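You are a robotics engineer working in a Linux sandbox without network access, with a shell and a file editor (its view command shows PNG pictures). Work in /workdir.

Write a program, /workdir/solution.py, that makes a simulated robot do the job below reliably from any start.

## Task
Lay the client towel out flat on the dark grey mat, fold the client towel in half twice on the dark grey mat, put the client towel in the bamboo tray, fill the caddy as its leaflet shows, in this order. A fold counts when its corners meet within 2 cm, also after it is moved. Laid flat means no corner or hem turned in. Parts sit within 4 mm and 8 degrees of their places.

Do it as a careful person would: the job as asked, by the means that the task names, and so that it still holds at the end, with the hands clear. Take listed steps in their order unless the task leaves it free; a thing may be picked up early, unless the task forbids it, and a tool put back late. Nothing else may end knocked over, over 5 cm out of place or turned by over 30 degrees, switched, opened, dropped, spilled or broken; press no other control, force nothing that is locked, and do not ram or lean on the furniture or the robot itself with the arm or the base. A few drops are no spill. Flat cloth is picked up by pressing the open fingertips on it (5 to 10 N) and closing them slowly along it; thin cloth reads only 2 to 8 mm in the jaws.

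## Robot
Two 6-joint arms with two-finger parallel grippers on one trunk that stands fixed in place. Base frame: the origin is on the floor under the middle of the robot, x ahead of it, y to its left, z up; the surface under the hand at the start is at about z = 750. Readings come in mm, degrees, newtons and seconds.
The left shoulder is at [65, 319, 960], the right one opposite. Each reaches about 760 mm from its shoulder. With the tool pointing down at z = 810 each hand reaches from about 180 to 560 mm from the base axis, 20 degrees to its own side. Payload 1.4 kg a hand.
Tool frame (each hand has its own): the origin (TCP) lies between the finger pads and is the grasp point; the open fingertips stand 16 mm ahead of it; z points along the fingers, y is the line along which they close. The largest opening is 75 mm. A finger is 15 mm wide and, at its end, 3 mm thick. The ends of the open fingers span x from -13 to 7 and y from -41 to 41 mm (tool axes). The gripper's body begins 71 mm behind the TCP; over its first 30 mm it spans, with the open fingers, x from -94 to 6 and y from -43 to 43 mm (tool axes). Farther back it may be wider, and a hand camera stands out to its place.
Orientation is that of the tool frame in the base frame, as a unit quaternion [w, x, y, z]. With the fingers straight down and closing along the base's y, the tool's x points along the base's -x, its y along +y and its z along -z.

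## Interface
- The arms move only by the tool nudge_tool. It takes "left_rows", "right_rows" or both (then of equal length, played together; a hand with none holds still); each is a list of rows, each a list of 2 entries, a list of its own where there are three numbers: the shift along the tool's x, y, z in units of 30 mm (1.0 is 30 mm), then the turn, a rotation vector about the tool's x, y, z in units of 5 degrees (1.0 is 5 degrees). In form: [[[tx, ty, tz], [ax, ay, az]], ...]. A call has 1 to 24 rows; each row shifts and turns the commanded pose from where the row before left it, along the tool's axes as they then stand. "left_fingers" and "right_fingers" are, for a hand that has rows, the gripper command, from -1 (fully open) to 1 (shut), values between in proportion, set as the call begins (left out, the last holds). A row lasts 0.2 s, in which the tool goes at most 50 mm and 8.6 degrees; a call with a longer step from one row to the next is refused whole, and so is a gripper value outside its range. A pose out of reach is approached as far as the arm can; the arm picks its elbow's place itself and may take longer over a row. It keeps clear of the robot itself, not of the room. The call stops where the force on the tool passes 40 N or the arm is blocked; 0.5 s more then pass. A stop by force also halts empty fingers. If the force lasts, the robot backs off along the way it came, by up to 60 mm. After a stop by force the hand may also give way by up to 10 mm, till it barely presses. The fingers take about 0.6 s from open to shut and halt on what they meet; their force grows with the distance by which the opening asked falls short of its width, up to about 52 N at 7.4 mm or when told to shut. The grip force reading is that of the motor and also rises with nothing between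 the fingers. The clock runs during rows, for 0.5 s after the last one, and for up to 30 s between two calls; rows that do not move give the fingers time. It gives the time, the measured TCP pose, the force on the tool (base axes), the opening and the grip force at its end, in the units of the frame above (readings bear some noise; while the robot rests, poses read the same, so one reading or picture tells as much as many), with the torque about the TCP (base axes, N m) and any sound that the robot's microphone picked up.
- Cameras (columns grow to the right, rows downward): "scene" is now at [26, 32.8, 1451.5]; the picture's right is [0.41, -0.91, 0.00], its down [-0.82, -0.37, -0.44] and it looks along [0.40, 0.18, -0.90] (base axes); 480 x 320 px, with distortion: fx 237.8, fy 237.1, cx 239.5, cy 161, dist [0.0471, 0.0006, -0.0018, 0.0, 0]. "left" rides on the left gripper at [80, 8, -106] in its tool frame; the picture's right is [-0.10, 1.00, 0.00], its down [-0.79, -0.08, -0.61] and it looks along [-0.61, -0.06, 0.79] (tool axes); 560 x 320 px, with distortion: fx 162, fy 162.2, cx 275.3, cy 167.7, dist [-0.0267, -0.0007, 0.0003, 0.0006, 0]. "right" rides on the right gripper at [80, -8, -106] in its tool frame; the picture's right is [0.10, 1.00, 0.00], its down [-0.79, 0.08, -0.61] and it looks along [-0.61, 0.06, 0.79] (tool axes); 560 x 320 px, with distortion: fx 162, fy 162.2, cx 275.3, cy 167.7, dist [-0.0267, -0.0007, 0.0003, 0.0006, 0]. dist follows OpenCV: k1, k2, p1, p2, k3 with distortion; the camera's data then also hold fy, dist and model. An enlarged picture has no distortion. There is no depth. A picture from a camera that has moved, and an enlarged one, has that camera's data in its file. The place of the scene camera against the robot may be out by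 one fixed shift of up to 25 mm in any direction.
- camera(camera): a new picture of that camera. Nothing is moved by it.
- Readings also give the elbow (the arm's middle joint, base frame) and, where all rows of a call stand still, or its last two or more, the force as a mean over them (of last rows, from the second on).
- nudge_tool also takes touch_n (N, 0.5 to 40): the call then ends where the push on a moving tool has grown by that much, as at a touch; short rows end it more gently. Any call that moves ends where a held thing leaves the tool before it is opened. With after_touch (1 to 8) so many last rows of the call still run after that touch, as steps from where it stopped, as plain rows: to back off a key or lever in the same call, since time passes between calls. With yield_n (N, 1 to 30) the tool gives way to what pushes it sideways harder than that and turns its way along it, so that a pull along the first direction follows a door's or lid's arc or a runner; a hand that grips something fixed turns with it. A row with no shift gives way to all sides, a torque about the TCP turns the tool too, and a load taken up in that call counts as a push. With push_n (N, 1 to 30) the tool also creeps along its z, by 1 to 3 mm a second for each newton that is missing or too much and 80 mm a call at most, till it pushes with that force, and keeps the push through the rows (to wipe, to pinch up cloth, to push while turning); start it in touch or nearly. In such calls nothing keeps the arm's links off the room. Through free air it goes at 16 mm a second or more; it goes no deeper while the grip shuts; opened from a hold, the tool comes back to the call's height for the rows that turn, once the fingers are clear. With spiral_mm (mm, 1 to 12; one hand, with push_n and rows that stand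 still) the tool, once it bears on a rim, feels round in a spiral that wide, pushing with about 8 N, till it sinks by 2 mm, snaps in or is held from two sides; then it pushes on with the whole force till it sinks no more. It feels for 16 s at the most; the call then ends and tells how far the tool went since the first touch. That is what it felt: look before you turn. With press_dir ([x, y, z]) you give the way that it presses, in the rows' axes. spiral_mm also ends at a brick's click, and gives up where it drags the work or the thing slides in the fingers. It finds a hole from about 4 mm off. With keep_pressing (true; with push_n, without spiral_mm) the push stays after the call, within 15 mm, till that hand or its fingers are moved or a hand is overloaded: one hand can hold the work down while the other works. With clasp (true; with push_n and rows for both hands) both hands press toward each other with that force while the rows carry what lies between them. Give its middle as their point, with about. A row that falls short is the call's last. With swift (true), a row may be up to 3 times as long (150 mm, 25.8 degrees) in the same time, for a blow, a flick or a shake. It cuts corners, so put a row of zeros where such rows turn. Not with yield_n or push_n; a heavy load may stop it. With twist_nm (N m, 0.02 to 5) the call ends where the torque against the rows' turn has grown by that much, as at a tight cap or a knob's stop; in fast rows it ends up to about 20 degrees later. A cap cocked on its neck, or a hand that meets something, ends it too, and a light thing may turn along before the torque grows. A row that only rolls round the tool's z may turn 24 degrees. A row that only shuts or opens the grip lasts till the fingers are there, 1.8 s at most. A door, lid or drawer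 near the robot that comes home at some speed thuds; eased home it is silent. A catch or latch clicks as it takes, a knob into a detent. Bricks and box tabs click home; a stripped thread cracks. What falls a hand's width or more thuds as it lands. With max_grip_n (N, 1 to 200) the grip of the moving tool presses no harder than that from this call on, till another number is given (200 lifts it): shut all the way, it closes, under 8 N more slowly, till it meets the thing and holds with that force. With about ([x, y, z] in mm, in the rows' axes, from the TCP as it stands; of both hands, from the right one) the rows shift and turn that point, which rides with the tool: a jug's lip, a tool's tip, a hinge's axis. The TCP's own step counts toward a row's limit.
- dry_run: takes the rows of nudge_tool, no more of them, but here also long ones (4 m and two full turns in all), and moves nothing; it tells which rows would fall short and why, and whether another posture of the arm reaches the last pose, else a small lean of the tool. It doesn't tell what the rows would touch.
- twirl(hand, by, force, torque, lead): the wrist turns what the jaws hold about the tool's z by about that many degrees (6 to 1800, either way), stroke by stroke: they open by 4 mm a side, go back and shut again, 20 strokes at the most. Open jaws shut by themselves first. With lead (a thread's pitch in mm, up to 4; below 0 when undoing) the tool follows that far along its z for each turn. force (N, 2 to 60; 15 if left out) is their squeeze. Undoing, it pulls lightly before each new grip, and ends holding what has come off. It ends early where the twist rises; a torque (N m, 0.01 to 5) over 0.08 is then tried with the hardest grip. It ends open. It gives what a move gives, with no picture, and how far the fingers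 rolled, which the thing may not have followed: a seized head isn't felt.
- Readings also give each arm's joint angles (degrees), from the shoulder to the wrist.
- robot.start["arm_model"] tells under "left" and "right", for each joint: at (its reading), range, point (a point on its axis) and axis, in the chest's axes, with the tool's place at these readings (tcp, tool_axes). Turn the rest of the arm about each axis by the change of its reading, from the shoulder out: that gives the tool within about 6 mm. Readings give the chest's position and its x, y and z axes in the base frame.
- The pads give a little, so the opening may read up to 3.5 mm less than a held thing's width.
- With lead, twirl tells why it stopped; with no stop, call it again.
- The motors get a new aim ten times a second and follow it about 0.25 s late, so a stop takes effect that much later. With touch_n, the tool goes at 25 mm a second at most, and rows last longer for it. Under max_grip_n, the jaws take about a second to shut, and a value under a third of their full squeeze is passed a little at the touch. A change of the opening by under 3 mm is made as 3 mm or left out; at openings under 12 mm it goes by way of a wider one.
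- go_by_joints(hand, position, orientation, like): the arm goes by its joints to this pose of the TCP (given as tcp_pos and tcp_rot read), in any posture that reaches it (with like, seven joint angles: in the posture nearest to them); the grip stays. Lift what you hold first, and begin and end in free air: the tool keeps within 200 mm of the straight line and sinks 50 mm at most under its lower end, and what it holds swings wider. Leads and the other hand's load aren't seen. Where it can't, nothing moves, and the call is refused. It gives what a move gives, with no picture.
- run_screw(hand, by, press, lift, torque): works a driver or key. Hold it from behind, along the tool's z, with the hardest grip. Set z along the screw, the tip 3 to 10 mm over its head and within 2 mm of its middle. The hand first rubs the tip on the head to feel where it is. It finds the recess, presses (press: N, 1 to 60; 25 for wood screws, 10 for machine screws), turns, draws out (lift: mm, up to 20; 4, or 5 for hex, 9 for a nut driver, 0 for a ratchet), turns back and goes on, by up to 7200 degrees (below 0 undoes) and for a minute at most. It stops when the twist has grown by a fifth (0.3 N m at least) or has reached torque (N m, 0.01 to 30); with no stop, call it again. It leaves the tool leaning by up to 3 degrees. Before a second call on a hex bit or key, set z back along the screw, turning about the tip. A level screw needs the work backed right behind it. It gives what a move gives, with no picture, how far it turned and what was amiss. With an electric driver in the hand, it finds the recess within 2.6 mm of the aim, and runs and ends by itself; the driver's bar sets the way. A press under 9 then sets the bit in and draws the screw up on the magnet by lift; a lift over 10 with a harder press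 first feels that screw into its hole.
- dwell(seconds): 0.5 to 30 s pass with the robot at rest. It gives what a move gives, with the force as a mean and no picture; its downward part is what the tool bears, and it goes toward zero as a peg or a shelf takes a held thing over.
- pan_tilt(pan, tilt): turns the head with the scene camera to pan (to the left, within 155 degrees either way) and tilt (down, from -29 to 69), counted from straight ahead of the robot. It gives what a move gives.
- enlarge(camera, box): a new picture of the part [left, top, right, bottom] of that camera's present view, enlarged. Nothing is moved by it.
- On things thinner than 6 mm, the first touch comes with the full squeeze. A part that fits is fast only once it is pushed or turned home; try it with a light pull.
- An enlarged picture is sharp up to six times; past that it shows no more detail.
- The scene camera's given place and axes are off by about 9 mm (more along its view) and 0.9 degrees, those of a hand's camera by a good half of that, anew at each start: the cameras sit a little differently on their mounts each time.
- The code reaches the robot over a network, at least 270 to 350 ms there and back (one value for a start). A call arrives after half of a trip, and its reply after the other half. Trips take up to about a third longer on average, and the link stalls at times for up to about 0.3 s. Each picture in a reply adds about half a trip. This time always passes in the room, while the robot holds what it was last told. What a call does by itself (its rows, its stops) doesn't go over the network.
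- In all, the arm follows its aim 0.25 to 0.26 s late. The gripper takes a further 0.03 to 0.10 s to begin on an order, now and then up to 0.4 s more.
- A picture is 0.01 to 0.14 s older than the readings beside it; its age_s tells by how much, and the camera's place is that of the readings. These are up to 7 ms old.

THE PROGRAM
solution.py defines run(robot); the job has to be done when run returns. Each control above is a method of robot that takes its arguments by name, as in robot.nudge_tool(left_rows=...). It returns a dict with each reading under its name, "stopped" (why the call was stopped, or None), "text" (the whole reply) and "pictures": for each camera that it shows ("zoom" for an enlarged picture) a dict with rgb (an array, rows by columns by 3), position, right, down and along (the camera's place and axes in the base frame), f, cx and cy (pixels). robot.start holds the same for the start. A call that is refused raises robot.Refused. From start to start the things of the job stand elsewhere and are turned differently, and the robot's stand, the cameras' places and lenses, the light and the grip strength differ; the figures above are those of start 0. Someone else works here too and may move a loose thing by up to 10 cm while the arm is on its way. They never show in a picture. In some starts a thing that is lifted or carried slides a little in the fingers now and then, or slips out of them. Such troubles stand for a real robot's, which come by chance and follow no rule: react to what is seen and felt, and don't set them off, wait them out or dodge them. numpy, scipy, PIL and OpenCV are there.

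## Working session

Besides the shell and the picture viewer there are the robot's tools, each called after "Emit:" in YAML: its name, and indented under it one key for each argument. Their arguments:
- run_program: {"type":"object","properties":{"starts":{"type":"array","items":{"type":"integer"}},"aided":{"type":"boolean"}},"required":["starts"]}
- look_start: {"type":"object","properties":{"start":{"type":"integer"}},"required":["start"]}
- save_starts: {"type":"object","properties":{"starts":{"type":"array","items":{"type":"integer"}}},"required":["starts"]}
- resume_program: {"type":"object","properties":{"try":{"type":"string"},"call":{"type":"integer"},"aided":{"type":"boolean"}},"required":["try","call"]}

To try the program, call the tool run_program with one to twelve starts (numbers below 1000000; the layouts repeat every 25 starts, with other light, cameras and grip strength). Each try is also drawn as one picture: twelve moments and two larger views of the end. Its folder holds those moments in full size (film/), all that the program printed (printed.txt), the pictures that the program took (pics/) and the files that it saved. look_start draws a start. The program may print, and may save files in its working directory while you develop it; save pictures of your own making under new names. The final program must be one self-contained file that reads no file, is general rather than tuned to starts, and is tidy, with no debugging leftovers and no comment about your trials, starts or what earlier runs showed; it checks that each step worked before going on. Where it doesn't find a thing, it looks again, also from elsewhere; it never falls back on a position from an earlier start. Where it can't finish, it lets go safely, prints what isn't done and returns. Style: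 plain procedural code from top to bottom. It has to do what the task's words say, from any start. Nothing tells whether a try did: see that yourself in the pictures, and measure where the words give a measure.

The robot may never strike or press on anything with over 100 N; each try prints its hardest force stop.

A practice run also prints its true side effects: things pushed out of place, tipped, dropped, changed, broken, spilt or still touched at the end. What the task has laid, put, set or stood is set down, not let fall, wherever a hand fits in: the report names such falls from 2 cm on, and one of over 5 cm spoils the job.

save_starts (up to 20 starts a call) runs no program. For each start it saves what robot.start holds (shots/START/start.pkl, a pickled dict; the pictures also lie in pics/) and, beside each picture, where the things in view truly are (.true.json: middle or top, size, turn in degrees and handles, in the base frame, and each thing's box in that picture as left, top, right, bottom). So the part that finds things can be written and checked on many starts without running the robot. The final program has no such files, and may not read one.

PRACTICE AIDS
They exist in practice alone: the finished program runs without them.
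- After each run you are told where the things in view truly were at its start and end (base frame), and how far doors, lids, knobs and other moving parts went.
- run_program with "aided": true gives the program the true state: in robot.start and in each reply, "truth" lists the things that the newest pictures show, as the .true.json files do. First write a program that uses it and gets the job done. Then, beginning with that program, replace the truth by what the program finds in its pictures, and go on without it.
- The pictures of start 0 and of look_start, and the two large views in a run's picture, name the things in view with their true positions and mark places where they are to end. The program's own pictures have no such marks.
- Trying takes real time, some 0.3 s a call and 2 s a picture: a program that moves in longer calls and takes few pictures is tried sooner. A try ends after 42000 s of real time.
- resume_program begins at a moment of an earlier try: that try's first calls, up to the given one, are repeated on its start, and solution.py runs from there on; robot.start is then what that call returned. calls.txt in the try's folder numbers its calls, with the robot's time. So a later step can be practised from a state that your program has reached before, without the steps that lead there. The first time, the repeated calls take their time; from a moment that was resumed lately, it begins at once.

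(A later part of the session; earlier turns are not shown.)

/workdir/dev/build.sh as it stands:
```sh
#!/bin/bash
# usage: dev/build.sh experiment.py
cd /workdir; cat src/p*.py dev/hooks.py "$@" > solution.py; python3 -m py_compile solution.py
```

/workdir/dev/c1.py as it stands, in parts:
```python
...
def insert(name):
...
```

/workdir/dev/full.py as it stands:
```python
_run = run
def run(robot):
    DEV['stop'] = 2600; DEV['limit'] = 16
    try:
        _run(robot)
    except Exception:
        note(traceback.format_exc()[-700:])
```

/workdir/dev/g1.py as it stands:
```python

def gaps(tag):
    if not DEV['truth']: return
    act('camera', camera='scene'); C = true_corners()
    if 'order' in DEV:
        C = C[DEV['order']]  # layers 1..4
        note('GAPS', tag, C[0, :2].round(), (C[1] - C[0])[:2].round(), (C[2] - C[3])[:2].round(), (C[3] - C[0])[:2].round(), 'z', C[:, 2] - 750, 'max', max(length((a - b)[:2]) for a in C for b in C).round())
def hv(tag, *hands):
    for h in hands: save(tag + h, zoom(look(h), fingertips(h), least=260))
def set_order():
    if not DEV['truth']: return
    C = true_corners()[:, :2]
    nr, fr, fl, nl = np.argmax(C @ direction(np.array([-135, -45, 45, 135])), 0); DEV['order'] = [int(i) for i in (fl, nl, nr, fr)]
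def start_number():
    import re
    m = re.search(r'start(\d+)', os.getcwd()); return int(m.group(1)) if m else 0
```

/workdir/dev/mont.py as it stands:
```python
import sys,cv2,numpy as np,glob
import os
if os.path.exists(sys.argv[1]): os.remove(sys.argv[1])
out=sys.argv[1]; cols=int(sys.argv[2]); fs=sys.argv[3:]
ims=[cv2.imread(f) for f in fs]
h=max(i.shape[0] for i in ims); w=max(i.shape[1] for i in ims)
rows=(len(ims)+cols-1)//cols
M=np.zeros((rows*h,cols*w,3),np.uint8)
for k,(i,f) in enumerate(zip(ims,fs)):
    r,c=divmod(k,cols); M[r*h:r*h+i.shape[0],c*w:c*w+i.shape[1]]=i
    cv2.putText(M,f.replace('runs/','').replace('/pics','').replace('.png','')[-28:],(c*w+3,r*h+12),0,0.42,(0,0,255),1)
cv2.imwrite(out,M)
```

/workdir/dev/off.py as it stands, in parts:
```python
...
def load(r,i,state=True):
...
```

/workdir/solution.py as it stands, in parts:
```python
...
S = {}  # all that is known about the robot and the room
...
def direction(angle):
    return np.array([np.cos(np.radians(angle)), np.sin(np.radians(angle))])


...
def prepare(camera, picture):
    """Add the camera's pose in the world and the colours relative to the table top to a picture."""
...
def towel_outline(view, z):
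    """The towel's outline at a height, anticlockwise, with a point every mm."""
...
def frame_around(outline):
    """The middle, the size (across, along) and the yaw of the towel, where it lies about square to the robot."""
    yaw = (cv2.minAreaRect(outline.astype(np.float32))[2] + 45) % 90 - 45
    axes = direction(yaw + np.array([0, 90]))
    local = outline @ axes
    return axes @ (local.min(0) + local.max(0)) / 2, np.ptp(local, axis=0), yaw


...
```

```bash
cd /workdir && sed -n 400,412p runs/097_start240/calls.txt | cut -c1-250; ls runs/097_start240/pics | sed -n 200,216p | tr '\n' ' '; cat runs/097_start240/pics/$(ls runs/097_start240/pics | grep zoom.json | sed -n 30p); cat dev/m.sh
```

```text
400 888.4 s nudge_tool
401 889.7 s nudge_tool
402 891.9 s nudge_tool
403 893.5 s nudge_tool
404 897.4 s nudge_tool
405 898.8 s nudge_tool
406 900.3 s nudge_tool
407 901.8 s nudge_tool
408 903.5 s nudge_tool
409 905.1 s nudge_tool
410 906.8 s nudge_tool
411 908.9 s nudge_tool
412 909.9 s nudge_tool
553_left.png 554_zoom.json 554_zoom.png 556_right.json 556_right.png 557_zoom.json 557_zoom.png 560_scene.json 560_scene.png 561_zoom.json 561_zoom.png 564_right.json 564_right.png 584_right.json 584_right.png 585_zoom.json 585_zoom.png {"position": [32.3, 48.9, 1463.2], "right": [0.5299, -0.8481, 0.0], "down": [-0.7023, -0.4388, -0.5606], "along": [0.4754, 0.2971, -0.8281], "f": 729.9, "cx": 258.9, "cy": 48.0, "age_s": 0.048}#!/bin/bash
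# usage: m.sh cols scale files...
cd /workdir; c=$1; s=$2; shift; shift; python3 dev/mont.py my/a.png $c "$@" && python3 -c "
import cv2; m=cv2.imread('my/a.png'); cv2.imwrite('my/a.png',cv2.resize(m,None,fx=$s,fy=$s,interpolation=cv2.INTER_AREA))"
```

```bash
cd /workdir && cat src/p3_motion.py src/p4_grip.py
```

```text
# ---------------------------------------------------------------- moving the arms

def act(control, **arguments):
    try:
        reply = getattr(S["robot"], control)(**arguments)
    except S["robot"].Refused as refusal:
        raise Failed("a call was refused: %s" % refusal)
    if "left_tcp_pos" in reply:
        S["reply"] = reply
    record(control, arguments, reply)  # dev
    return reply


def outward(hand, position):
    """The heading from an arm's foot to a position."""
    return heading(np.asarray(position)[:2] - [60, 300 * SIDE[hand]])


def leaning_pose(point, yaw, lean=(0, 0), ahead=0.0):
    """The tool turned to yaw, its fingertips swung towards the vector lean; point lies ahead of the TCP."""
    R = turn([lean[1], -lean[0], 0]) @ tool_pose(UP, yaw)[:3, :3]
    return pose(point - ahead * R[:, 2], R)


def yaw_and_lean(hand, T):
    """The reverse of leaning_pose, with the yaw counted as the wrist has to turn."""
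    lean = unit(T[:2, 2]) * np.degrees(np.arccos(np.clip(-T[2, 2], -1, 1)))
    out = outward(hand, T[:3, 3])
    return np.r_[out + wrap(heading(-turn([-lean[1], lean[0], 0]) @ T[:3, 0]) - out), lean]


def blend(hand, A, B, share):
    angles = (1 - share) * yaw_and_lean(hand, A) + share * yaw_and_lean(hand, B)
    return leaning_pose((1 - share) * A[:3, 3] + share * B[:3, 3], angles[0], angles[1:])


def lean_until(hand, T, good):
    """T, leaning outward about the fingertips as far as it takes to become good."""
    yaw, *lean = yaw_and_lean(hand, T)
    tip = apply(T, [0, 0, 16])
    out = outward(hand, tip)
    for extra in range(85):
        T = leaning_pose(tip, np.clip(yaw, out - 125 + extra, out + 125 - extra), lean + extra * direction(out), 16)
        if good(T):
            return T
    raise Failed("the %s arm cannot reach that far" % hand)


def eased(hand, T):
    error = expected_error(hand, T)[0]
    return lean_until(hand, T, lambda P: solve_arm(hand, offset(P, -error))[1] > 3)


def plan_rows(ways, step, soft):
    """The commanded poses, row by row, that take the hands through their commanded poses together."""
    aims = {hand: [S["aim"][hand]] for hand in ways}
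    for stations in zip(*ways.values()):
        legs = {hand: (aims[hand][-1], T) for hand, T in zip(ways, stations)}
        count = int(max(max(length(B[:3, 3] - A[:3, 3]) / step, length(yaw_and_lean(hand, B) - yaw_and_lean(hand, A)) / 5.5)
                        for hand, (A, B) in legs.items())) + 1
        for hand, (A, B) in legs.items():
            aims[hand] += [lean_until(hand, blend(hand, A, B, (k + 1) / count), lambda T: solve_arm(hand, T)[1] > -0.5)
                           for k in range(count)]
    while soft and max(length(poses[-1][:3, 3] - poses[-2][:3, 3]) for poses in aims.values()) > 0.8:
        for hand, poses in aims.items():
            poses.insert(-1, blend(hand, poses[-2], poses[-1], 0.5))
    return aims


def move(paths, step=30, hold=0, width=None, soft=False, may_return=True, **options):
    """Take one or both hands through poses in the world, if soft with a slow end. Returns whether they met a touch."""
    paths = {hand: path if isinstance(path, list) else [path] for hand, path in paths.items()}
    if min(apply(T, GRIPPER_BODY)[:, 2].min() for path in paths.values() for T in path) < TABLE_Z + 3:
        raise Failed("the gripper's body would meet the table")
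    ways = {hand: [offset(to_reading(hand, T), S["trim"][hand]) for T in path] for hand, path in paths.items()}
    aims = {hand: poses + poses[-1:] * hold for hand, poses in plan_rows(ways, step, soft).items()}
    starts = dict(S["goal"])
    for _ in range(30):
        arguments, played = dict(options), min(25, *map(len, aims.values())) - 1
        if played == 0:
            return False
        for hand, poses in aims.items():
            steps = [np.linalg.inv(A) @ B for A, B in zip(poses, poses[1:played + 1])]
            arguments[hand + "_rows"] = [[(D[:3, 3] / 30).tolist(), (turn_vector(D[:3, :3]) / 5).tolist()] for D in steps]
            if width is not None:
                arguments[hand + "_fingers"] = float(1 - width / 37.5)
        reply = act("nudge_tool", **arguments)
        for hand, poses in aims.items():
            S["aim"][hand], S["goal"][hand] = poses[played], paths[hand][-1]
        if reply["stopped"] or "push_n" in options or "out of reach" in reply["text"]:
            reached = max([follow_stop(hand, poses[:played + 1], bool(reply["stopped"]) or "push_n" in options) for hand, poses in aims.items()])
            played = min(played, reached + 1) if "out of reach" in reply["text"] else played
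            for hand in aims:
                if reply[hand + "_joint angles"][3] < 8:  # the elbow has passed its straight position
                    set_joints(hand)
        if "the other arm" in reply["text"]:
            if may_return:
                move({hand: raised(hand, starts[hand], TABLE_Z + 70) for hand in paths}, may_return=False)
            raise Failed("the arms are in each other's way")
        if reply["stopped"]:
            if "as much as was asked" not in reply["stopped"] and "spiral_mm" not in options:
                raise Failed("a move was stopped: " + reply["stopped"])
            return True
        aims = plan_rows({hand: poses[played + 1:] for hand, poses in aims.items()}, step + 5, False)
    raise Failed("an arm cannot follow its way")


def follow_stop(hand, aims, by_touch):
    """Work out where the commanded pose has ended up when a call did not simply play its rows. Gives the row it got to."""
    here = read_pose(hand)
    row, near = min(((k + round(share), blend(hand, aims[k], aims[k + 1], share)) for k in reversed(range(len(aims) - 1))
                     for share in (1, .75, .5, .25, 0)), key=lambda option: length(difference(option[1], here)))
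    S["aim"][hand] = shifted(near, by_touch * UP * (here[2, 3] - near[2, 3]))
    S["goal"][hand] = to_world(hand, offset(S["aim"][hand], -S["trim"][hand]))
    S["adrift"][hand] = True
    return row


def set_joints(hand):
    """Put the arm, elbow up, exactly where it is meant to be commanded to."""
    x, y, z, w = Rotation.from_matrix(S["aim"][hand][:3, :3]).as_quat()
    act("go_by_joints", hand=hand, position=S["aim"][hand][:3, 3].tolist(), orientation=[w, x, y, z],
        like=np.insert(solve_arm(hand, S["aim"][hand])[0], 2, 0).tolist())
    S["adrift"][hand] = False


def shift(hands, by, **options):
    return move({hand: shifted(S["goal"][hand], by) for hand in hands}, **options)


def settle(hands, tolerance=1.5, tries=3):
    """Trim the commands until the soft joints have really brought the hands to their goals."""
    for _ in range(tries):
        misses = {hand: difference(hand_pose(hand), S["goal"][hand]) for hand in hands}
        off = [hand for hand in hands if length(misses[hand][:3]) > tolerance or length(misses[hand][3:]) > 1.5 * tolerance]
        if not off:
            return
        for hand in off:
            S["trim"][hand] = np.clip(S["trim"][hand] + 0.9 * misses[hand], -TRIM_LIMIT, TRIM_LIMIT)
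        shift(off, 0, hold=1)


def steady(hand):
    """Give a far stretched arm time to stop swinging."""
    for _ in range(3 if S["reply"][hand + "_joint angles"][3] < 72 else 0):
        before = read_pose(hand)
        act("dwell", seconds=0.5)
        if length(difference(before, read_pose(hand))[:3]) < 0.4:
            return
        note("      swinging", difference(before, read_pose(hand))[:3], S["reply"][hand + "_joint angles"])  # dev


def come_down(hand, T, point, tolerance):
    """Bring a point of the tool exactly to its place. The same run-in is repeated, so that friction acts the same each time."""
    for gain in (1, 0.7, 0.5, 0):
        if S["goal"][hand][2, 3] < T[2, 3] + 8:
            move({hand: shifted(T, 12 * UP)}, step=7)
        move({hand: [shifted(T, z * UP) for z in (8, 4, 0)]}, step=14, soft=True)
        steady(hand)
        miss = apply(T, point) - apply(hand_pose(hand), point)
        note("   come", -miss, true_miss())  # dev
        if length(miss * [1, 1, 0.5]) < tolerance:
            return
        if length(miss) > 14:
            raise Failed("something is in the %s hand's way" % hand)
        S["trim"][hand] = np.clip(S["trim"][hand] + gain * difference(hand_pose(hand), T), -TRIM_LIMIT, TRIM_LIMIT)


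def travel(hand, T, width=None, z=TRAVEL_Z):
    """Bring a hand to a pose over everything that stands on the table: up, across and down."""
    start = S["goal"][hand]
    S["trim"][hand] = np.zeros(6)
    if start[2, 3] < z - 1:
        move({hand: raised(hand, start, z)})
    if S["adrift"][hand]:
        set_joints(hand)
    start, above = S["goal"][hand], raised(hand, T, z)
    foot, path = np.array([60, 300 * SIDE[hand]]), []
    for share in np.linspace(0, 1, 2 + int(abs(outward(hand, above[:3, 3]) - outward(hand, start[:3, 3])) / 25))[1:]:
        angle, radius = ((1 - share) * a + share * b for a, b in ([outward(hand, P[:3, 3]) for P in (start, above)],
                                                                  [length(P[:2, 3] - foot) for P in (start, above)]))
        path.append(blend(hand, start, above, share))
        path[-1][:2, 3] = foot + radius * direction(angle)
    move({hand: [eased(hand, P) for P in path + [T]]}, step=42, width=width, soft=True)


def raised(hand, T, z):
    return eased(hand, shifted(T, UP * max(0, z - T[2, 3])))


def drawn_back(T, z):
    """T drawn back along the fingers to a height, so that the hand's camera has T's place in view."""
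    rise = max(0, z - T[2, 3])
    back = -T[:2, 2] * rise / max(-T[2, 2], 0.3)
    return shifted(T, at_height(unit(back) * min(length(back), 70), rise))


def park(hands=("right", "left")):
    """Take the hands out of the scene camera's view of the table."""
    for hand in hands:
        try:
            if length(difference(S["goal"][hand], PARKED[hand])) > 5:
                travel(hand, PARKED[hand])
        except Failed:
            if read_pose(hand)[2, 3] < TRAVEL_Z - 20:
                raise
            S["aim"][hand], S["goal"][hand] = to_reading(hand, PARKED[hand]), PARKED[hand]
            set_joints(hand)


TRIM_LIMIT = np.array([15, 15, 15, 3, 3, 3])
PARKED = {"left": tool_pose([60, 620, 980], 90), "right": tool_pose([290, -330, 980], 0)}


# ---------------------------------------------------------------- looking

def look(camera):
    if camera != "scene":
        steady(camera)
    view = prepare(camera, act("camera", camera=camera)["pictures"][camera])
    keep(view)  # dev
    return view


def zoom(view, points, least=0):
    """An enlarged picture of the part of a view that holds the points."""
    size = np.array(view["rgb"].shape[1::-1])
    pixels = np.clip(project(view, np.reshape(points, (-1, 3))), 0, size)
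    half = size / 2 * np.clip(max((np.ptp(pixels, axis=0) / size).max(), least / size[0]), 1 / 6, 1)
    middle = np.clip((pixels.min(0) + pixels.max(0)) / 2, half, size - half)
    reply = act("enlarge", camera=view["camera"], box=[int(v) for v in np.r_[middle - half, middle + half]])
    close = prepare(view["camera"], reply["pictures"]["zoom"])
    keep(close)  # dev
    return close


def box_around(name, margin):
    points, _, z = RIMS[name]
    return apply(flat_pose(S[name], z), at_height(SQUARE * (points[:, :2].max(0) + margin), 0))


SQUARE = np.array([[-1.0, -1], [1, -1], [1, 1], [-1, 1]])


def survey_table():
    """Find the mat, the tray and the caddy with the scene camera, and correct that camera by them."""
    park()
    for pan, tilt in ((32, 56), (24, 52), (40, 58), (30, 62)):
        act("pan_tilt", pan=pan, tilt=tilt)
        view, scores = look("scene"), []
        for name, yaws, cell, band in (("mat", range(-10, 11), 3, 8), ("tray", range(-90, 90, 3), 3, 6),
                                       ("caddy", range(-180, 180, 4), 2.5, 5)):
            S[name], score = search_flat(view, name, yaws, cell, band)
            scores.append(score)
        note("survey", S["mat"], S["tray"], S["caddy"], np.array(scores) * 100)  # dev
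        if min(scores) > 0.2 and fit_scene_camera([zoom(view, box_around(name, 25)) for name in ("mat", "tray", "caddy")]):
            map_regions(prepare("scene", view))
            return
    raise Failed("the mat, the tray and the caddy were not all found")


def find_again(view, name):
    """Follow the tray or the caddy to where it now stands, with the scene camera."""
    place, score = search_flat(view, name, S[name][2] + np.arange(-60, 61, 4), 2.5, 5)
    note("again", name, S[name], place, score)  # dev
    if score < 0.15:
        raise Failed("the %s is not in sight" % name)
    S[name] = place
    close = zoom(view, box_around(name, 25))
    S[name] = place + fit_edges([close], lambda change: (close["pose"], {name: place + change}),
                                np.diag([5.0, 5, 3]) ** 2, (9, 6, 4, 3))[0]


def calibrate_hand(hand, stations):
    """Take pictures from several poses over the mat to learn the camera's seat and the arm's errors."""
    views, changes = [], []
    for x, y, z, yaw, pitch in stations:
        travel(hand, tool_pose([x, y, z], yaw, pitch), width=75)
        views.append(look(hand))
        changes.append(fit_camera_mount(zoom(views[-1], hand_pose(hand)[:3, 3], least=170), opening(hand)))
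    changes = np.array([change for change in changes if change is not None])
    if len(changes) == 0:
        raise Failed("the %s hand's fingertips do not show" % hand)
    agreeing = max((changes[length(changes - change) < 3] for change in changes), key=len)
    S["mount"][hand] = offset(S["given_mount"][hand], np.median(agreeing, 0))
    views.sort(key=lambda view: -fit_hand(view)[0])
    if sum(locate_hand(view) for view in views) < 150:
        raise Failed("the %s hand could not be located" % hand)

# ---------------------------------------------------------------- room for the gripper

def gripper_points(width):
    """Points all over the fingers, the gripper's body, its camera and the wrist, in the tool's frame."""
    levels, backs, thicknesses = np.array(FINGER, float)[::-1].T
    points = [[x, sign * (width / 2 + y), z] for z in range(16, -72, -8) for sign in (1, -1)
              for x in np.linspace(7, np.interp(z, levels, backs), 3 + (16 - z) // 12) for y in (0, np.interp(z, levels, thicknesses))]
    points += [[x, y, z] for x in range(-94, 7, 20) for y in range(-45, 46, 18) for z in (-71, -100, -130)]
    points += [[x, y, z] for x, z in ((50, -120), (77, -108), (90, -101), (103, -116)) for y in (-19, 0, 19)]
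    points += [[*(80 * direction(angle) - [44, 0]), z] for angle in range(0, 360, 20) for z in (-155, -225)]
    return np.array(points)


def obstacles(but=()):
    """All that a hand must not touch, apart from the table: boxes (pose, half sizes), cylinders (pose, radius and half height)."""
    solids = [("stand", pose([S["stand"], 0, 800]), [168, 420, 93]),
              ("board", flat_pose(S["board"], BOARD_Z - 8), [BOARD_SIZE[0] / 2, BOARD_SIZE[1] / 2, 8]),
              ("caddy", flat_pose(S["caddy"], CADDY_Z - 16), [CADDY_SIZE[0] / 2, CADDY_SIZE[1] / 2, 16]),
              ("tray", flat_pose(S["tray"], TABLE_Z), [TRAY_SIZE[0] / 2, TRAY_SIZE[1] / 2, 25])]
    for name, T in S["parts"].items():
        heights, radii = PROFILES[PARTS[name][0]]
        for low, high, radius in ((0, heights[4], radii[:4].max()), (heights[4], heights[-1], radii[4:].max())):
            solids.append((name, T @ pose(UP * (low + high) / 2), [radius, (high - low) / 2]))
    if S["heap"] is not None:
        middle, size, angle = cv2.minAreaRect(S["heap"].astype(np.float32))
        solids.append(("towel", flat_pose([*middle, angle], TABLE_Z), [size[0] / 2 - 10, size[1] / 2 - 10, 60]))
    return [(T, half) for name, T, half in solids if name not in but]


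def clearance(points, solids):
    """The least distance of the points from the solids, negative inside."""
    least = np.inf
    for T, half in solids:
        local = (points - T[:3, 3]) @ T[:3, :3]
        gap = abs(local if len(half) == 3 else np.stack([length(local[..., :2]), local[..., 2]], -1)) - half
        least = np.minimum(least, (length(np.maximum(gap, 0)) + np.minimum(gap.max(-1), 0)).min(-1))
    return least
```

```bash
cd /workdir && cat > dev/zc.py <<'E'
import sys,glob,json,cv2,numpy as np
run=sys.argv[1]; rows=[]
for s in sys.argv[2:]:
    fs=sorted(glob.glob(f'runs/{run}_start{s}/pics/*_zoom.json'),key=lambda f:int(f.split('/')[-1].split('_')[0]))
    for f in fs:
        j=json.load(open(f))
        if j['position'][2]>1200: continue
        m=cv2.imread(f[:-4]+'png'); h=cv2.cvtColor(m,cv2.COLOR_BGR2HSV)
        sh=((abs(h[...,0].astype(int)-85)<14)&(h[...,1]>60)).mean()
        if sh>0.2 and j['position'][2]>990 and 330<j['f']:
            m=cv2.resize(m,(256,146),interpolation=cv2.INTER_AREA); cv2.putText(m,s+' '+f.split('/')[-1].split('_')[0],(2,12),0,.45,(0,0,255)); rows.append(m)
while len(rows)%5: rows.append(rows[0]*0)
cv2.imwrite('my/a.png',np.vstack([np.hstack(rows[i:i+5]) for i in range(0,len(rows),5)])); print(len(rows))
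E
python3 dev/zc.py 097 237 238 244
```

```text
40
```

View /workdir/my/a.png

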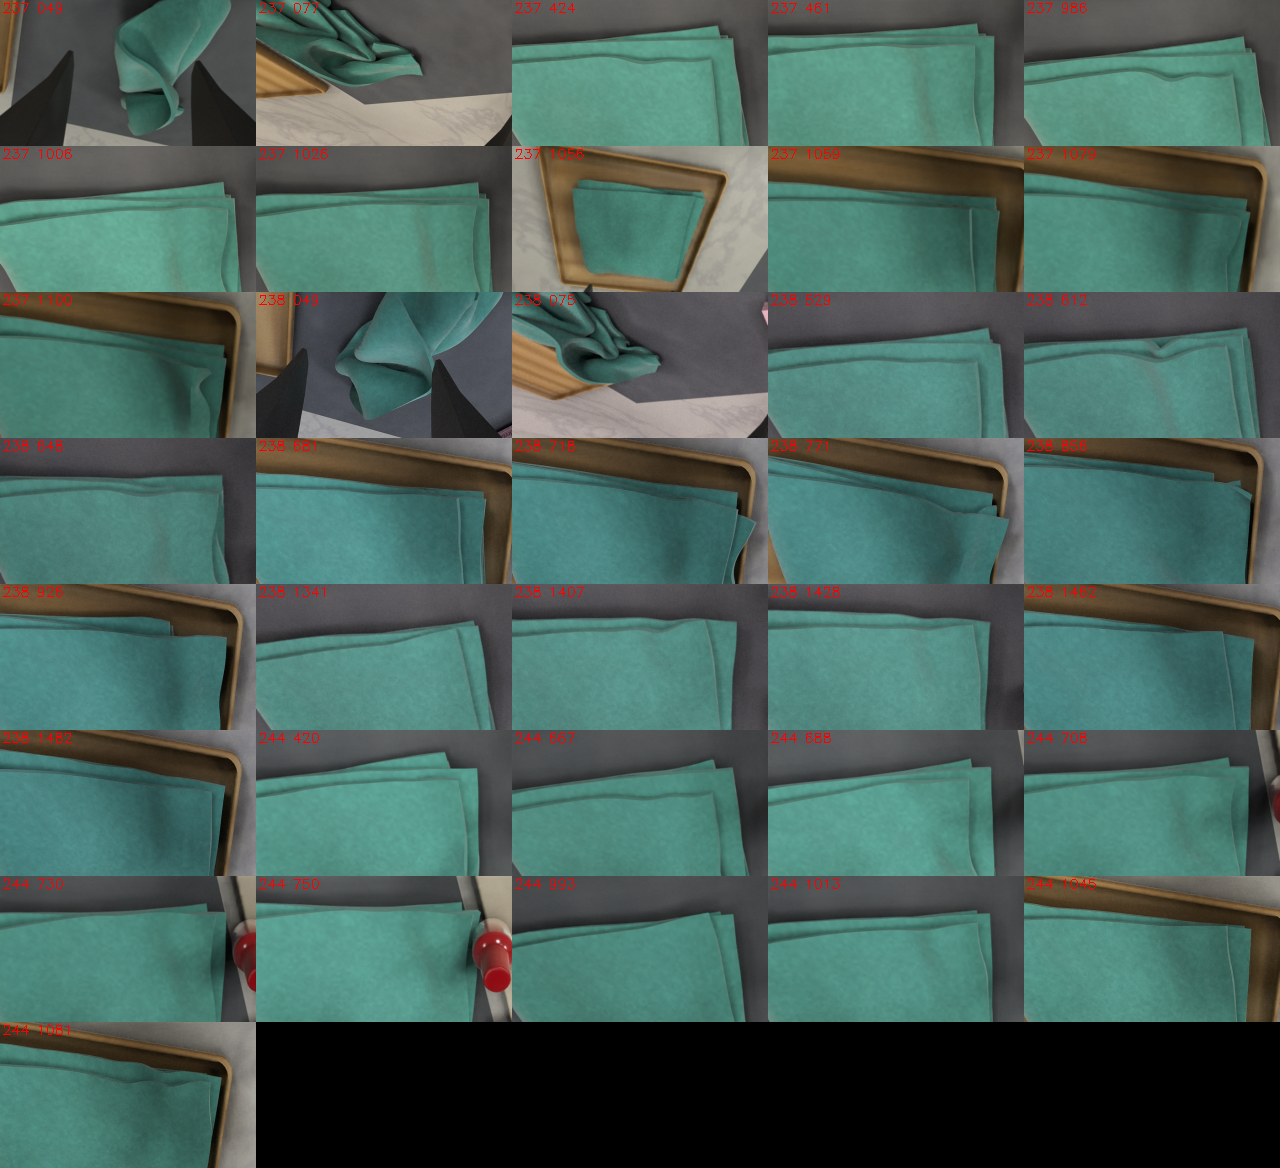

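```bash
cd /workdir && cat > dev/s2.py <<'E'
import glob,re,sys,numpy as np
np.set_printoptions(precision=0,suppress=True,linewidth=200)
lay=lambda t:[np.array(x.split(),float) for x in re.findall(r'\[([-\d. ]+)\]',t)]
F=lambda v:'%4d%4d'%tuple(v[:2])
E={'left':[],'right':[]}
for f in sorted(sum((glob.glob('runs/%s_*/log.txt'%r) for r in sys.argv[2:]),[])):
    c=None
    for l in open(f):
        t=l.split('s ',1)[-1].strip()
        if t.startswith('CORNERS'): c=lay(t); hand=t.split()[1]; est=float(t.split()[-1]); i=t.split()[2]
        if t.startswith('GAPS') and c is not None:
            a=lay(t); L=np.array([0*a[1],a[1],a[3]+a[2]])-a[3]; e=np.array(c[1:]); true=float(t.split()[-1])
            E[hand].append([e[:,0].min()-L[:,0].min(), e[:,1].max()-L[:,1].max(), est-true])
            if sys.argv[1]=='v' and est<17 and true>16: print(f[14:17],hand,i,'est',est,'true',true,'| true rel. top 1,2,3:',*map(F,L),'| est',*map(F,e))
            c=None
for h in E: print(h,len(E[h]),np.median(E[h],0),np.std(E[h],0))
E
python3 dev/s2.py v 096
```

```text
200 left 647 est 14.93 true 18.0 | true rel. top 1,2,3:   -6  11  -15  10   -9  13 | est  -13   6   -5  10  -13   7
201 left 446 est 15.75 true 19.0 | true rel. top 1,2,3:    5  11    0  12   -2  19 | est    2  14    3  15    3  15
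204 left 556 est 15.27 true 21.0 | true rel. top 1,2,3:   -4  14  -14  12  -16  13 | est  -13   7  -11   9  -12   8
206 right 785 est 16.7 true 19.0 | true rel. top 1,2,3:    4  18    0  12   -3  19 | est    0  15    1  16    0  16
208 left 432 est 14.14 true 24.0 | true rel. top 1,2,3:   24   4   13   5    6  13 | est    6  10    8  11    7  11
208 right 512 est 9.05 true 20.0 | true rel. top 1,2,3:   14  -7    3  -9   -6  -3 | est   -5  -7   -3  -4   -3  -4
209 left 539 est 12.05 true 18.0 | true rel. top 1,2,3:    1  17   -7  15  -12  14 | est   -6   8   -3  11   -6   9
209 left 1133 est 15.88 true 21.0 | true rel. top 1,2,3:   13  17    3  16    1  18 | est    4  13    5  14    4  14
211 left 303 est 12.76 true 18.0 | true rel. top 1,2,3:   14  12    9  15    0  15 | est    2  10    4  11    2  10
211 left 791 est 16.41 true 22.0 | true rel. top 1,2,3:   -7  17  -14  11  -14  17 | est  -12   7   -8  14
224 left 714 est 15.99 true 20.0 | true rel. top 1,2,3:   -9  14  -14  14  -12  15 | est  -11  11  -10  11  -11  11
224 right 772 est 14.66 true 18.0 | true rel. top 1,2,3:    0  16   -4  18   -5   0 | est   -2  12    0  14   -1  13
left 24 [ 2. -3. -4.] [1. 1. 2.]
right 30 [ 2. -3. -4.] [4. 8. 5.]
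```

```bash
cd /workdir && python3 - <<'E'
import glob
for f in sorted(glob.glob('runs/09[56]_*/log.txt')):
    o='';on=False
    for l in open(f):
        t=l.split('s ',1)[-1].strip()
        if t.startswith('CORNERS'): on=True; o+=' | %s%d'%(t.split()[1][0],float(t.split()[-1]))
        elif t.startswith(('SEEN','again')): on=False
        elif t.startswith('pinch') and on: o+=' '+t.split()[-1]
    print(f[5:17],o)
E
python3 dev/zc.py 097 230 239 240 243
```

```text
095_start198 
096_start200  | l12 | l24 4.9 | l14 | r18 5.3 | r6
096_start201  | l15 | r21 3.9 | r4
096_start202  | l22 4.6 | l7 | r21 4.9 | r13 3.8 | r4
096_start203  | l19 7.1 0.8 7.8 4.6 | l8 | r17 8.0 2.7 | r20 8.2 5.0 | r3
096_start204  | l18 8.4 6.2 6.7 0.6 0.0 | l15
096_start206  | l20 5.9 | l8 | r16 3.1 | r9
096_start208  | l18 7.5 1.0 8.6 7.3 3.9 | l14 | r25 3.6 | r21 4.9 | r9
096_start209  | l12 | r37 7.0 8.6 0.0 3.5 | r23 | l15
096_start210  | l23 0.0 4.5 | l13 | r20 5.2 | r8
096_start211  | l12 | r27 2.2 | r39 4.0 | r33 4.6 | r25 | l16 5.6 | l10 | r19 5.2 | r4
096_start222  | l27 3.8 | l7 | r18 3.9 | r7
096_start224  | l15 | r35 4.7 | r14 4.7 | r5
30
```

View /workdir/my/a.png

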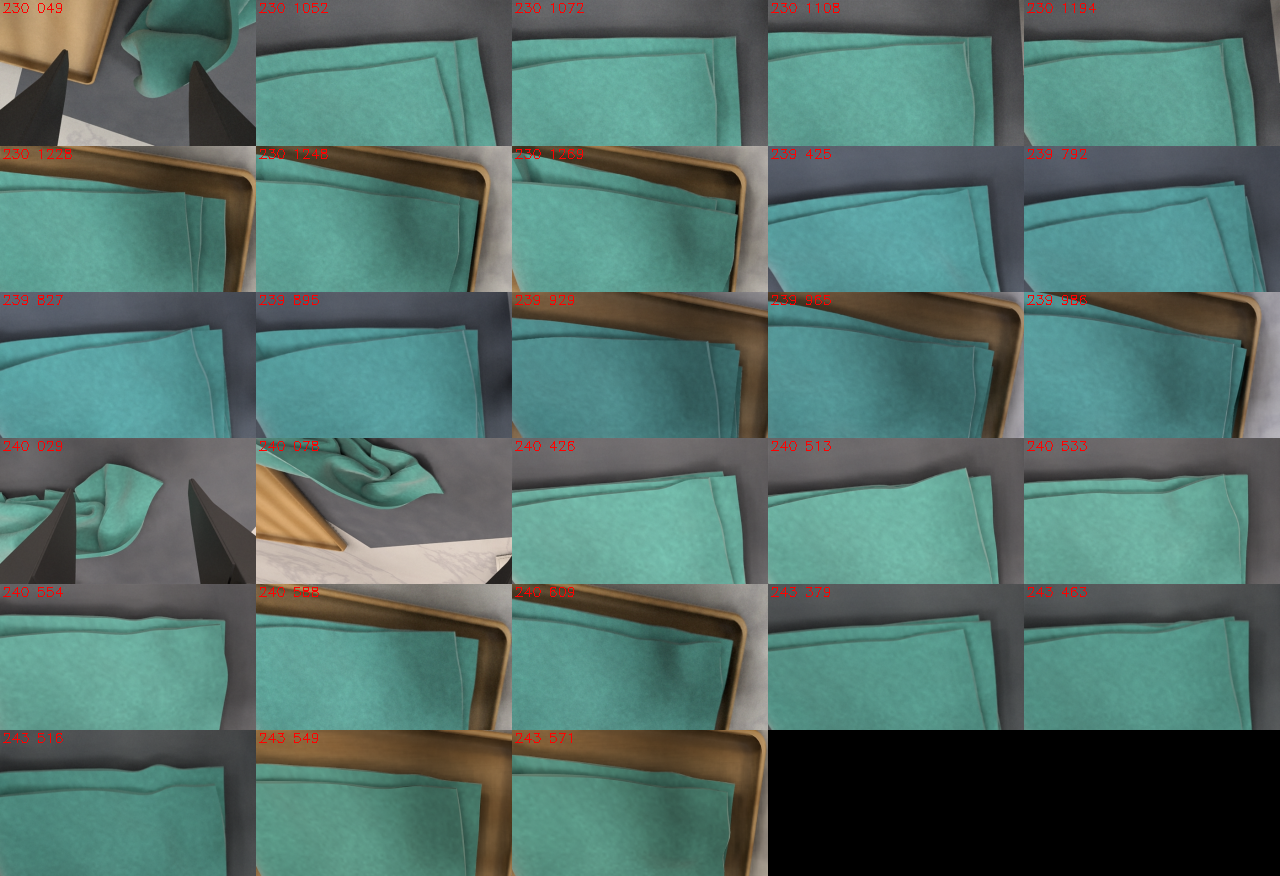

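```bash
cd /workdir && cat dev/k4.py | head -30; dev/build.sh dev/g1.py dev/full.py; cat > dev/k5.py <<'E'
import glob,re,sys,pickle
sys.path.insert(0,'/workdir')
from solution import *
import solution
solution.note=lambda *a:None
lay=lambda t:[np.array(x.split(),float) for x in re.findall(r'\[([-\d. ]+)\]',t)]
R=[]
for f in sorted(sum((glob.glob('runs/%s_*/log.txt'%r) for r in sys.argv[1:]),[])):
    c=None
    for l in open(f):
        t=l.split('s ',1)[-1].strip()
        if t.startswith('CORNERS'): c=lay(t); hand=t.split()[1]; i=int(t.split()[2])
        if t.startswith('GAPS') and c is not None:
            a=lay(t)
            d=pickle.load(open(f[:-7]+'v/%d.pkl'%(i-1),'rb')); S.update(d['S']); S['error_fit']={}
            P=d['view']['pose']; S['sightings']={'left':[],'right':[]}
            v=prepare(hand,d['view']); v['pose']=P
            z=750 if hand=='left' else 754
            o=towel_outline(v,z+14); yaw=frame_around(o)[2]
            L=(o-c[0])@direction(yaw+np.array([0,90]))
            l4=-L[abs(L[:,0]-30)<20,1].min()
            d14=-a[3]@direction(yaw+90)
            R.append((hand=='left',l4,d14)); print(f[14:17],hand,i,'l4 %.0f d14 %.0f sum %.0f'%(l4,d14,2*l4+d14),end=' | ')
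            c=None
    print()
R=np.array(R)
for h in (0,1):
    r=R[R[:,0]==h]; print(h,(2*r[:,1]+r[:,2]).mean(),(2*r[:,1]+r[:,2]).std(),r[:,2].std())
E
python3 dev/k5.py 096
```

```text
exec(open('dev/off.py').read())
import re
VERB[0]=False
cases=[]
for f in sorted(glob.glob('runs/08[045]*/log.txt')):
    r=f[6:8]+'_'+f.split('start')[1].split('/')[0]
    for m in re.finditer(r'CORNERS (\w+) (\d+) \[(.*?)\].*\n.*GAPS \w+ \[(.*?)\] \[(.*?)\] \[(.*?)\] \[(.*?)\] z \[(.*?)\]',open(f).read()):
        a=[np.array(x.split(),float) for x in m.groups()[2:]]
        cases.append((r,int(m.group(2)),m.group(1),a[0],a[1]+a[4],a[5][3]))
if __name__=='__main__':
    ims=[]
    for r,i,h,e,t,z in cases:
        if length(e-t)>17:
            v=load(r,i); m=bgr(v)
            for p,c in ((np.r_[e,773+4*(h=='right')],(0,0,255)),(np.r_[t,750+z],(255,0,0))): cv2.circle(m,tuple(int(x) for x in project(v,p)),4,c)
            cv2.putText(m,'%s %d z%d'%(r,i,z),(3,12),0,.5,(0,0,255)); ims.append(cv2.resize(m,None,fx=.8,fy=.8,interpolation=cv2.INTER_AREA))
    print(len(cases),len(ims)); sheet(ims,4)
200 left 367 l4 191 d14 10 sum 392 | 200 left 626 l4 186 d14 23 sum 395 | 200 left 647 l4 193 d14 11 sum 397 | 200 right 683 l4 191 d14 17 sum 398 | 200 right 704 l4 199 d14 1 sum 398 | 
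201 left 446 l4 194 d14 11 sum 398 | 201 right 484 l4 190 d14 22 sum 401 | 201 right 505 l4 204 d14 6 sum 414 | 
202 left 435 l4 186 d14 26 sum 398 | 202 left 457 l4 195 d14 10 sum 401 | 202 right 494 l4 189 d14 23 sum 400 | 202 right 516 l4 193 d14 13 sum 399 | 202 right 537 l4 199 d14 2 sum 400 | 
203 left 765 l4 188 d14 16 sum 393 | 203 left 832 l4 197 d14 3 sum 398 | 203 right 870 l4 188 d14 16 sum 392 | 203 right 906 l4 181 d14 20 sum 383 | 203 right 942 l4 183 d14 3 sum 370 | 
204 left 474 l4 188 d14 20 sum 396 | 204 left 556 l4 189 d14 14 sum 392 | 
206 left 727 l4 191 d14 23 sum 406 | 206 left 749 l4 195 d14 10 sum 399 | 206 right 785 l4 195 d14 18 sum 407 | 206 right 806 l4 198 d14 8 sum 405 | 
208 left 349 l4 191 d14 11 sum 393 | 208 left 432 l4 188 d14 10 sum 387 | 208 right 469 l4 192 d14 21 sum 405 | 208 right 491 l4 186 d14 19 sum 391 | 208 right 512 l4 202 d14 -5 sum 399 | 
209 left 539 l4 192 d14 17 sum 401 | 209 right 575 l4 181 d14 40 sum 402 | 209 right 643 l4 191 d14 13 sum 396 | 209 left 1133 l4 190 d14 18 sum 397 | 
210 left 305 l4 189 d14 16 sum 394 | 210 left 342 l4 195 d14 7 sum 396 | 210 right 378 l4 188 d14 19 sum 395 | 210 right 399 l4 198 d14 3 sum 399 | 
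211 left 303 l4 190 d14 12 sum 393 | 211 right 341 l4 216 d14 45 sum 477 | 211 right 363 l4 179 d14 31 sum 389 | 211 right 385 l4 177 d14 30 sum 384 | 211 right 406 l4 189 d14 10 sum 388 | 211 left 791 l4 190 d14 17 sum 398 | 211 left 812 l4 194 d14 7 sum 395 | 211 right 851 l4 191 d14 20 sum 402 | 211 right 872 l4 199 d14 4 sum 402 | 
222 left 361 l4 183 d14 30 sum 396 | 222 left 383 l4 196 d14 11 sum 402 | 222 right 419 l4 189 d14 21 sum 399 | 222 right 441 l4 202 d14 9 sum 413 | 
224 left 714 l4 188 d14 14 sum 389 | 224 right 750 l4 178 d14 37 sum 393 | 224 right 772 l4 192 d14 16 sum 399 | 224 right 793 l4 191 d14 8 sum 391 | 
0 399.7413026867018 16.854150633693845 11.755429446931347
1 396.13457119710364 4.125809500503743 6.287462461947394
```

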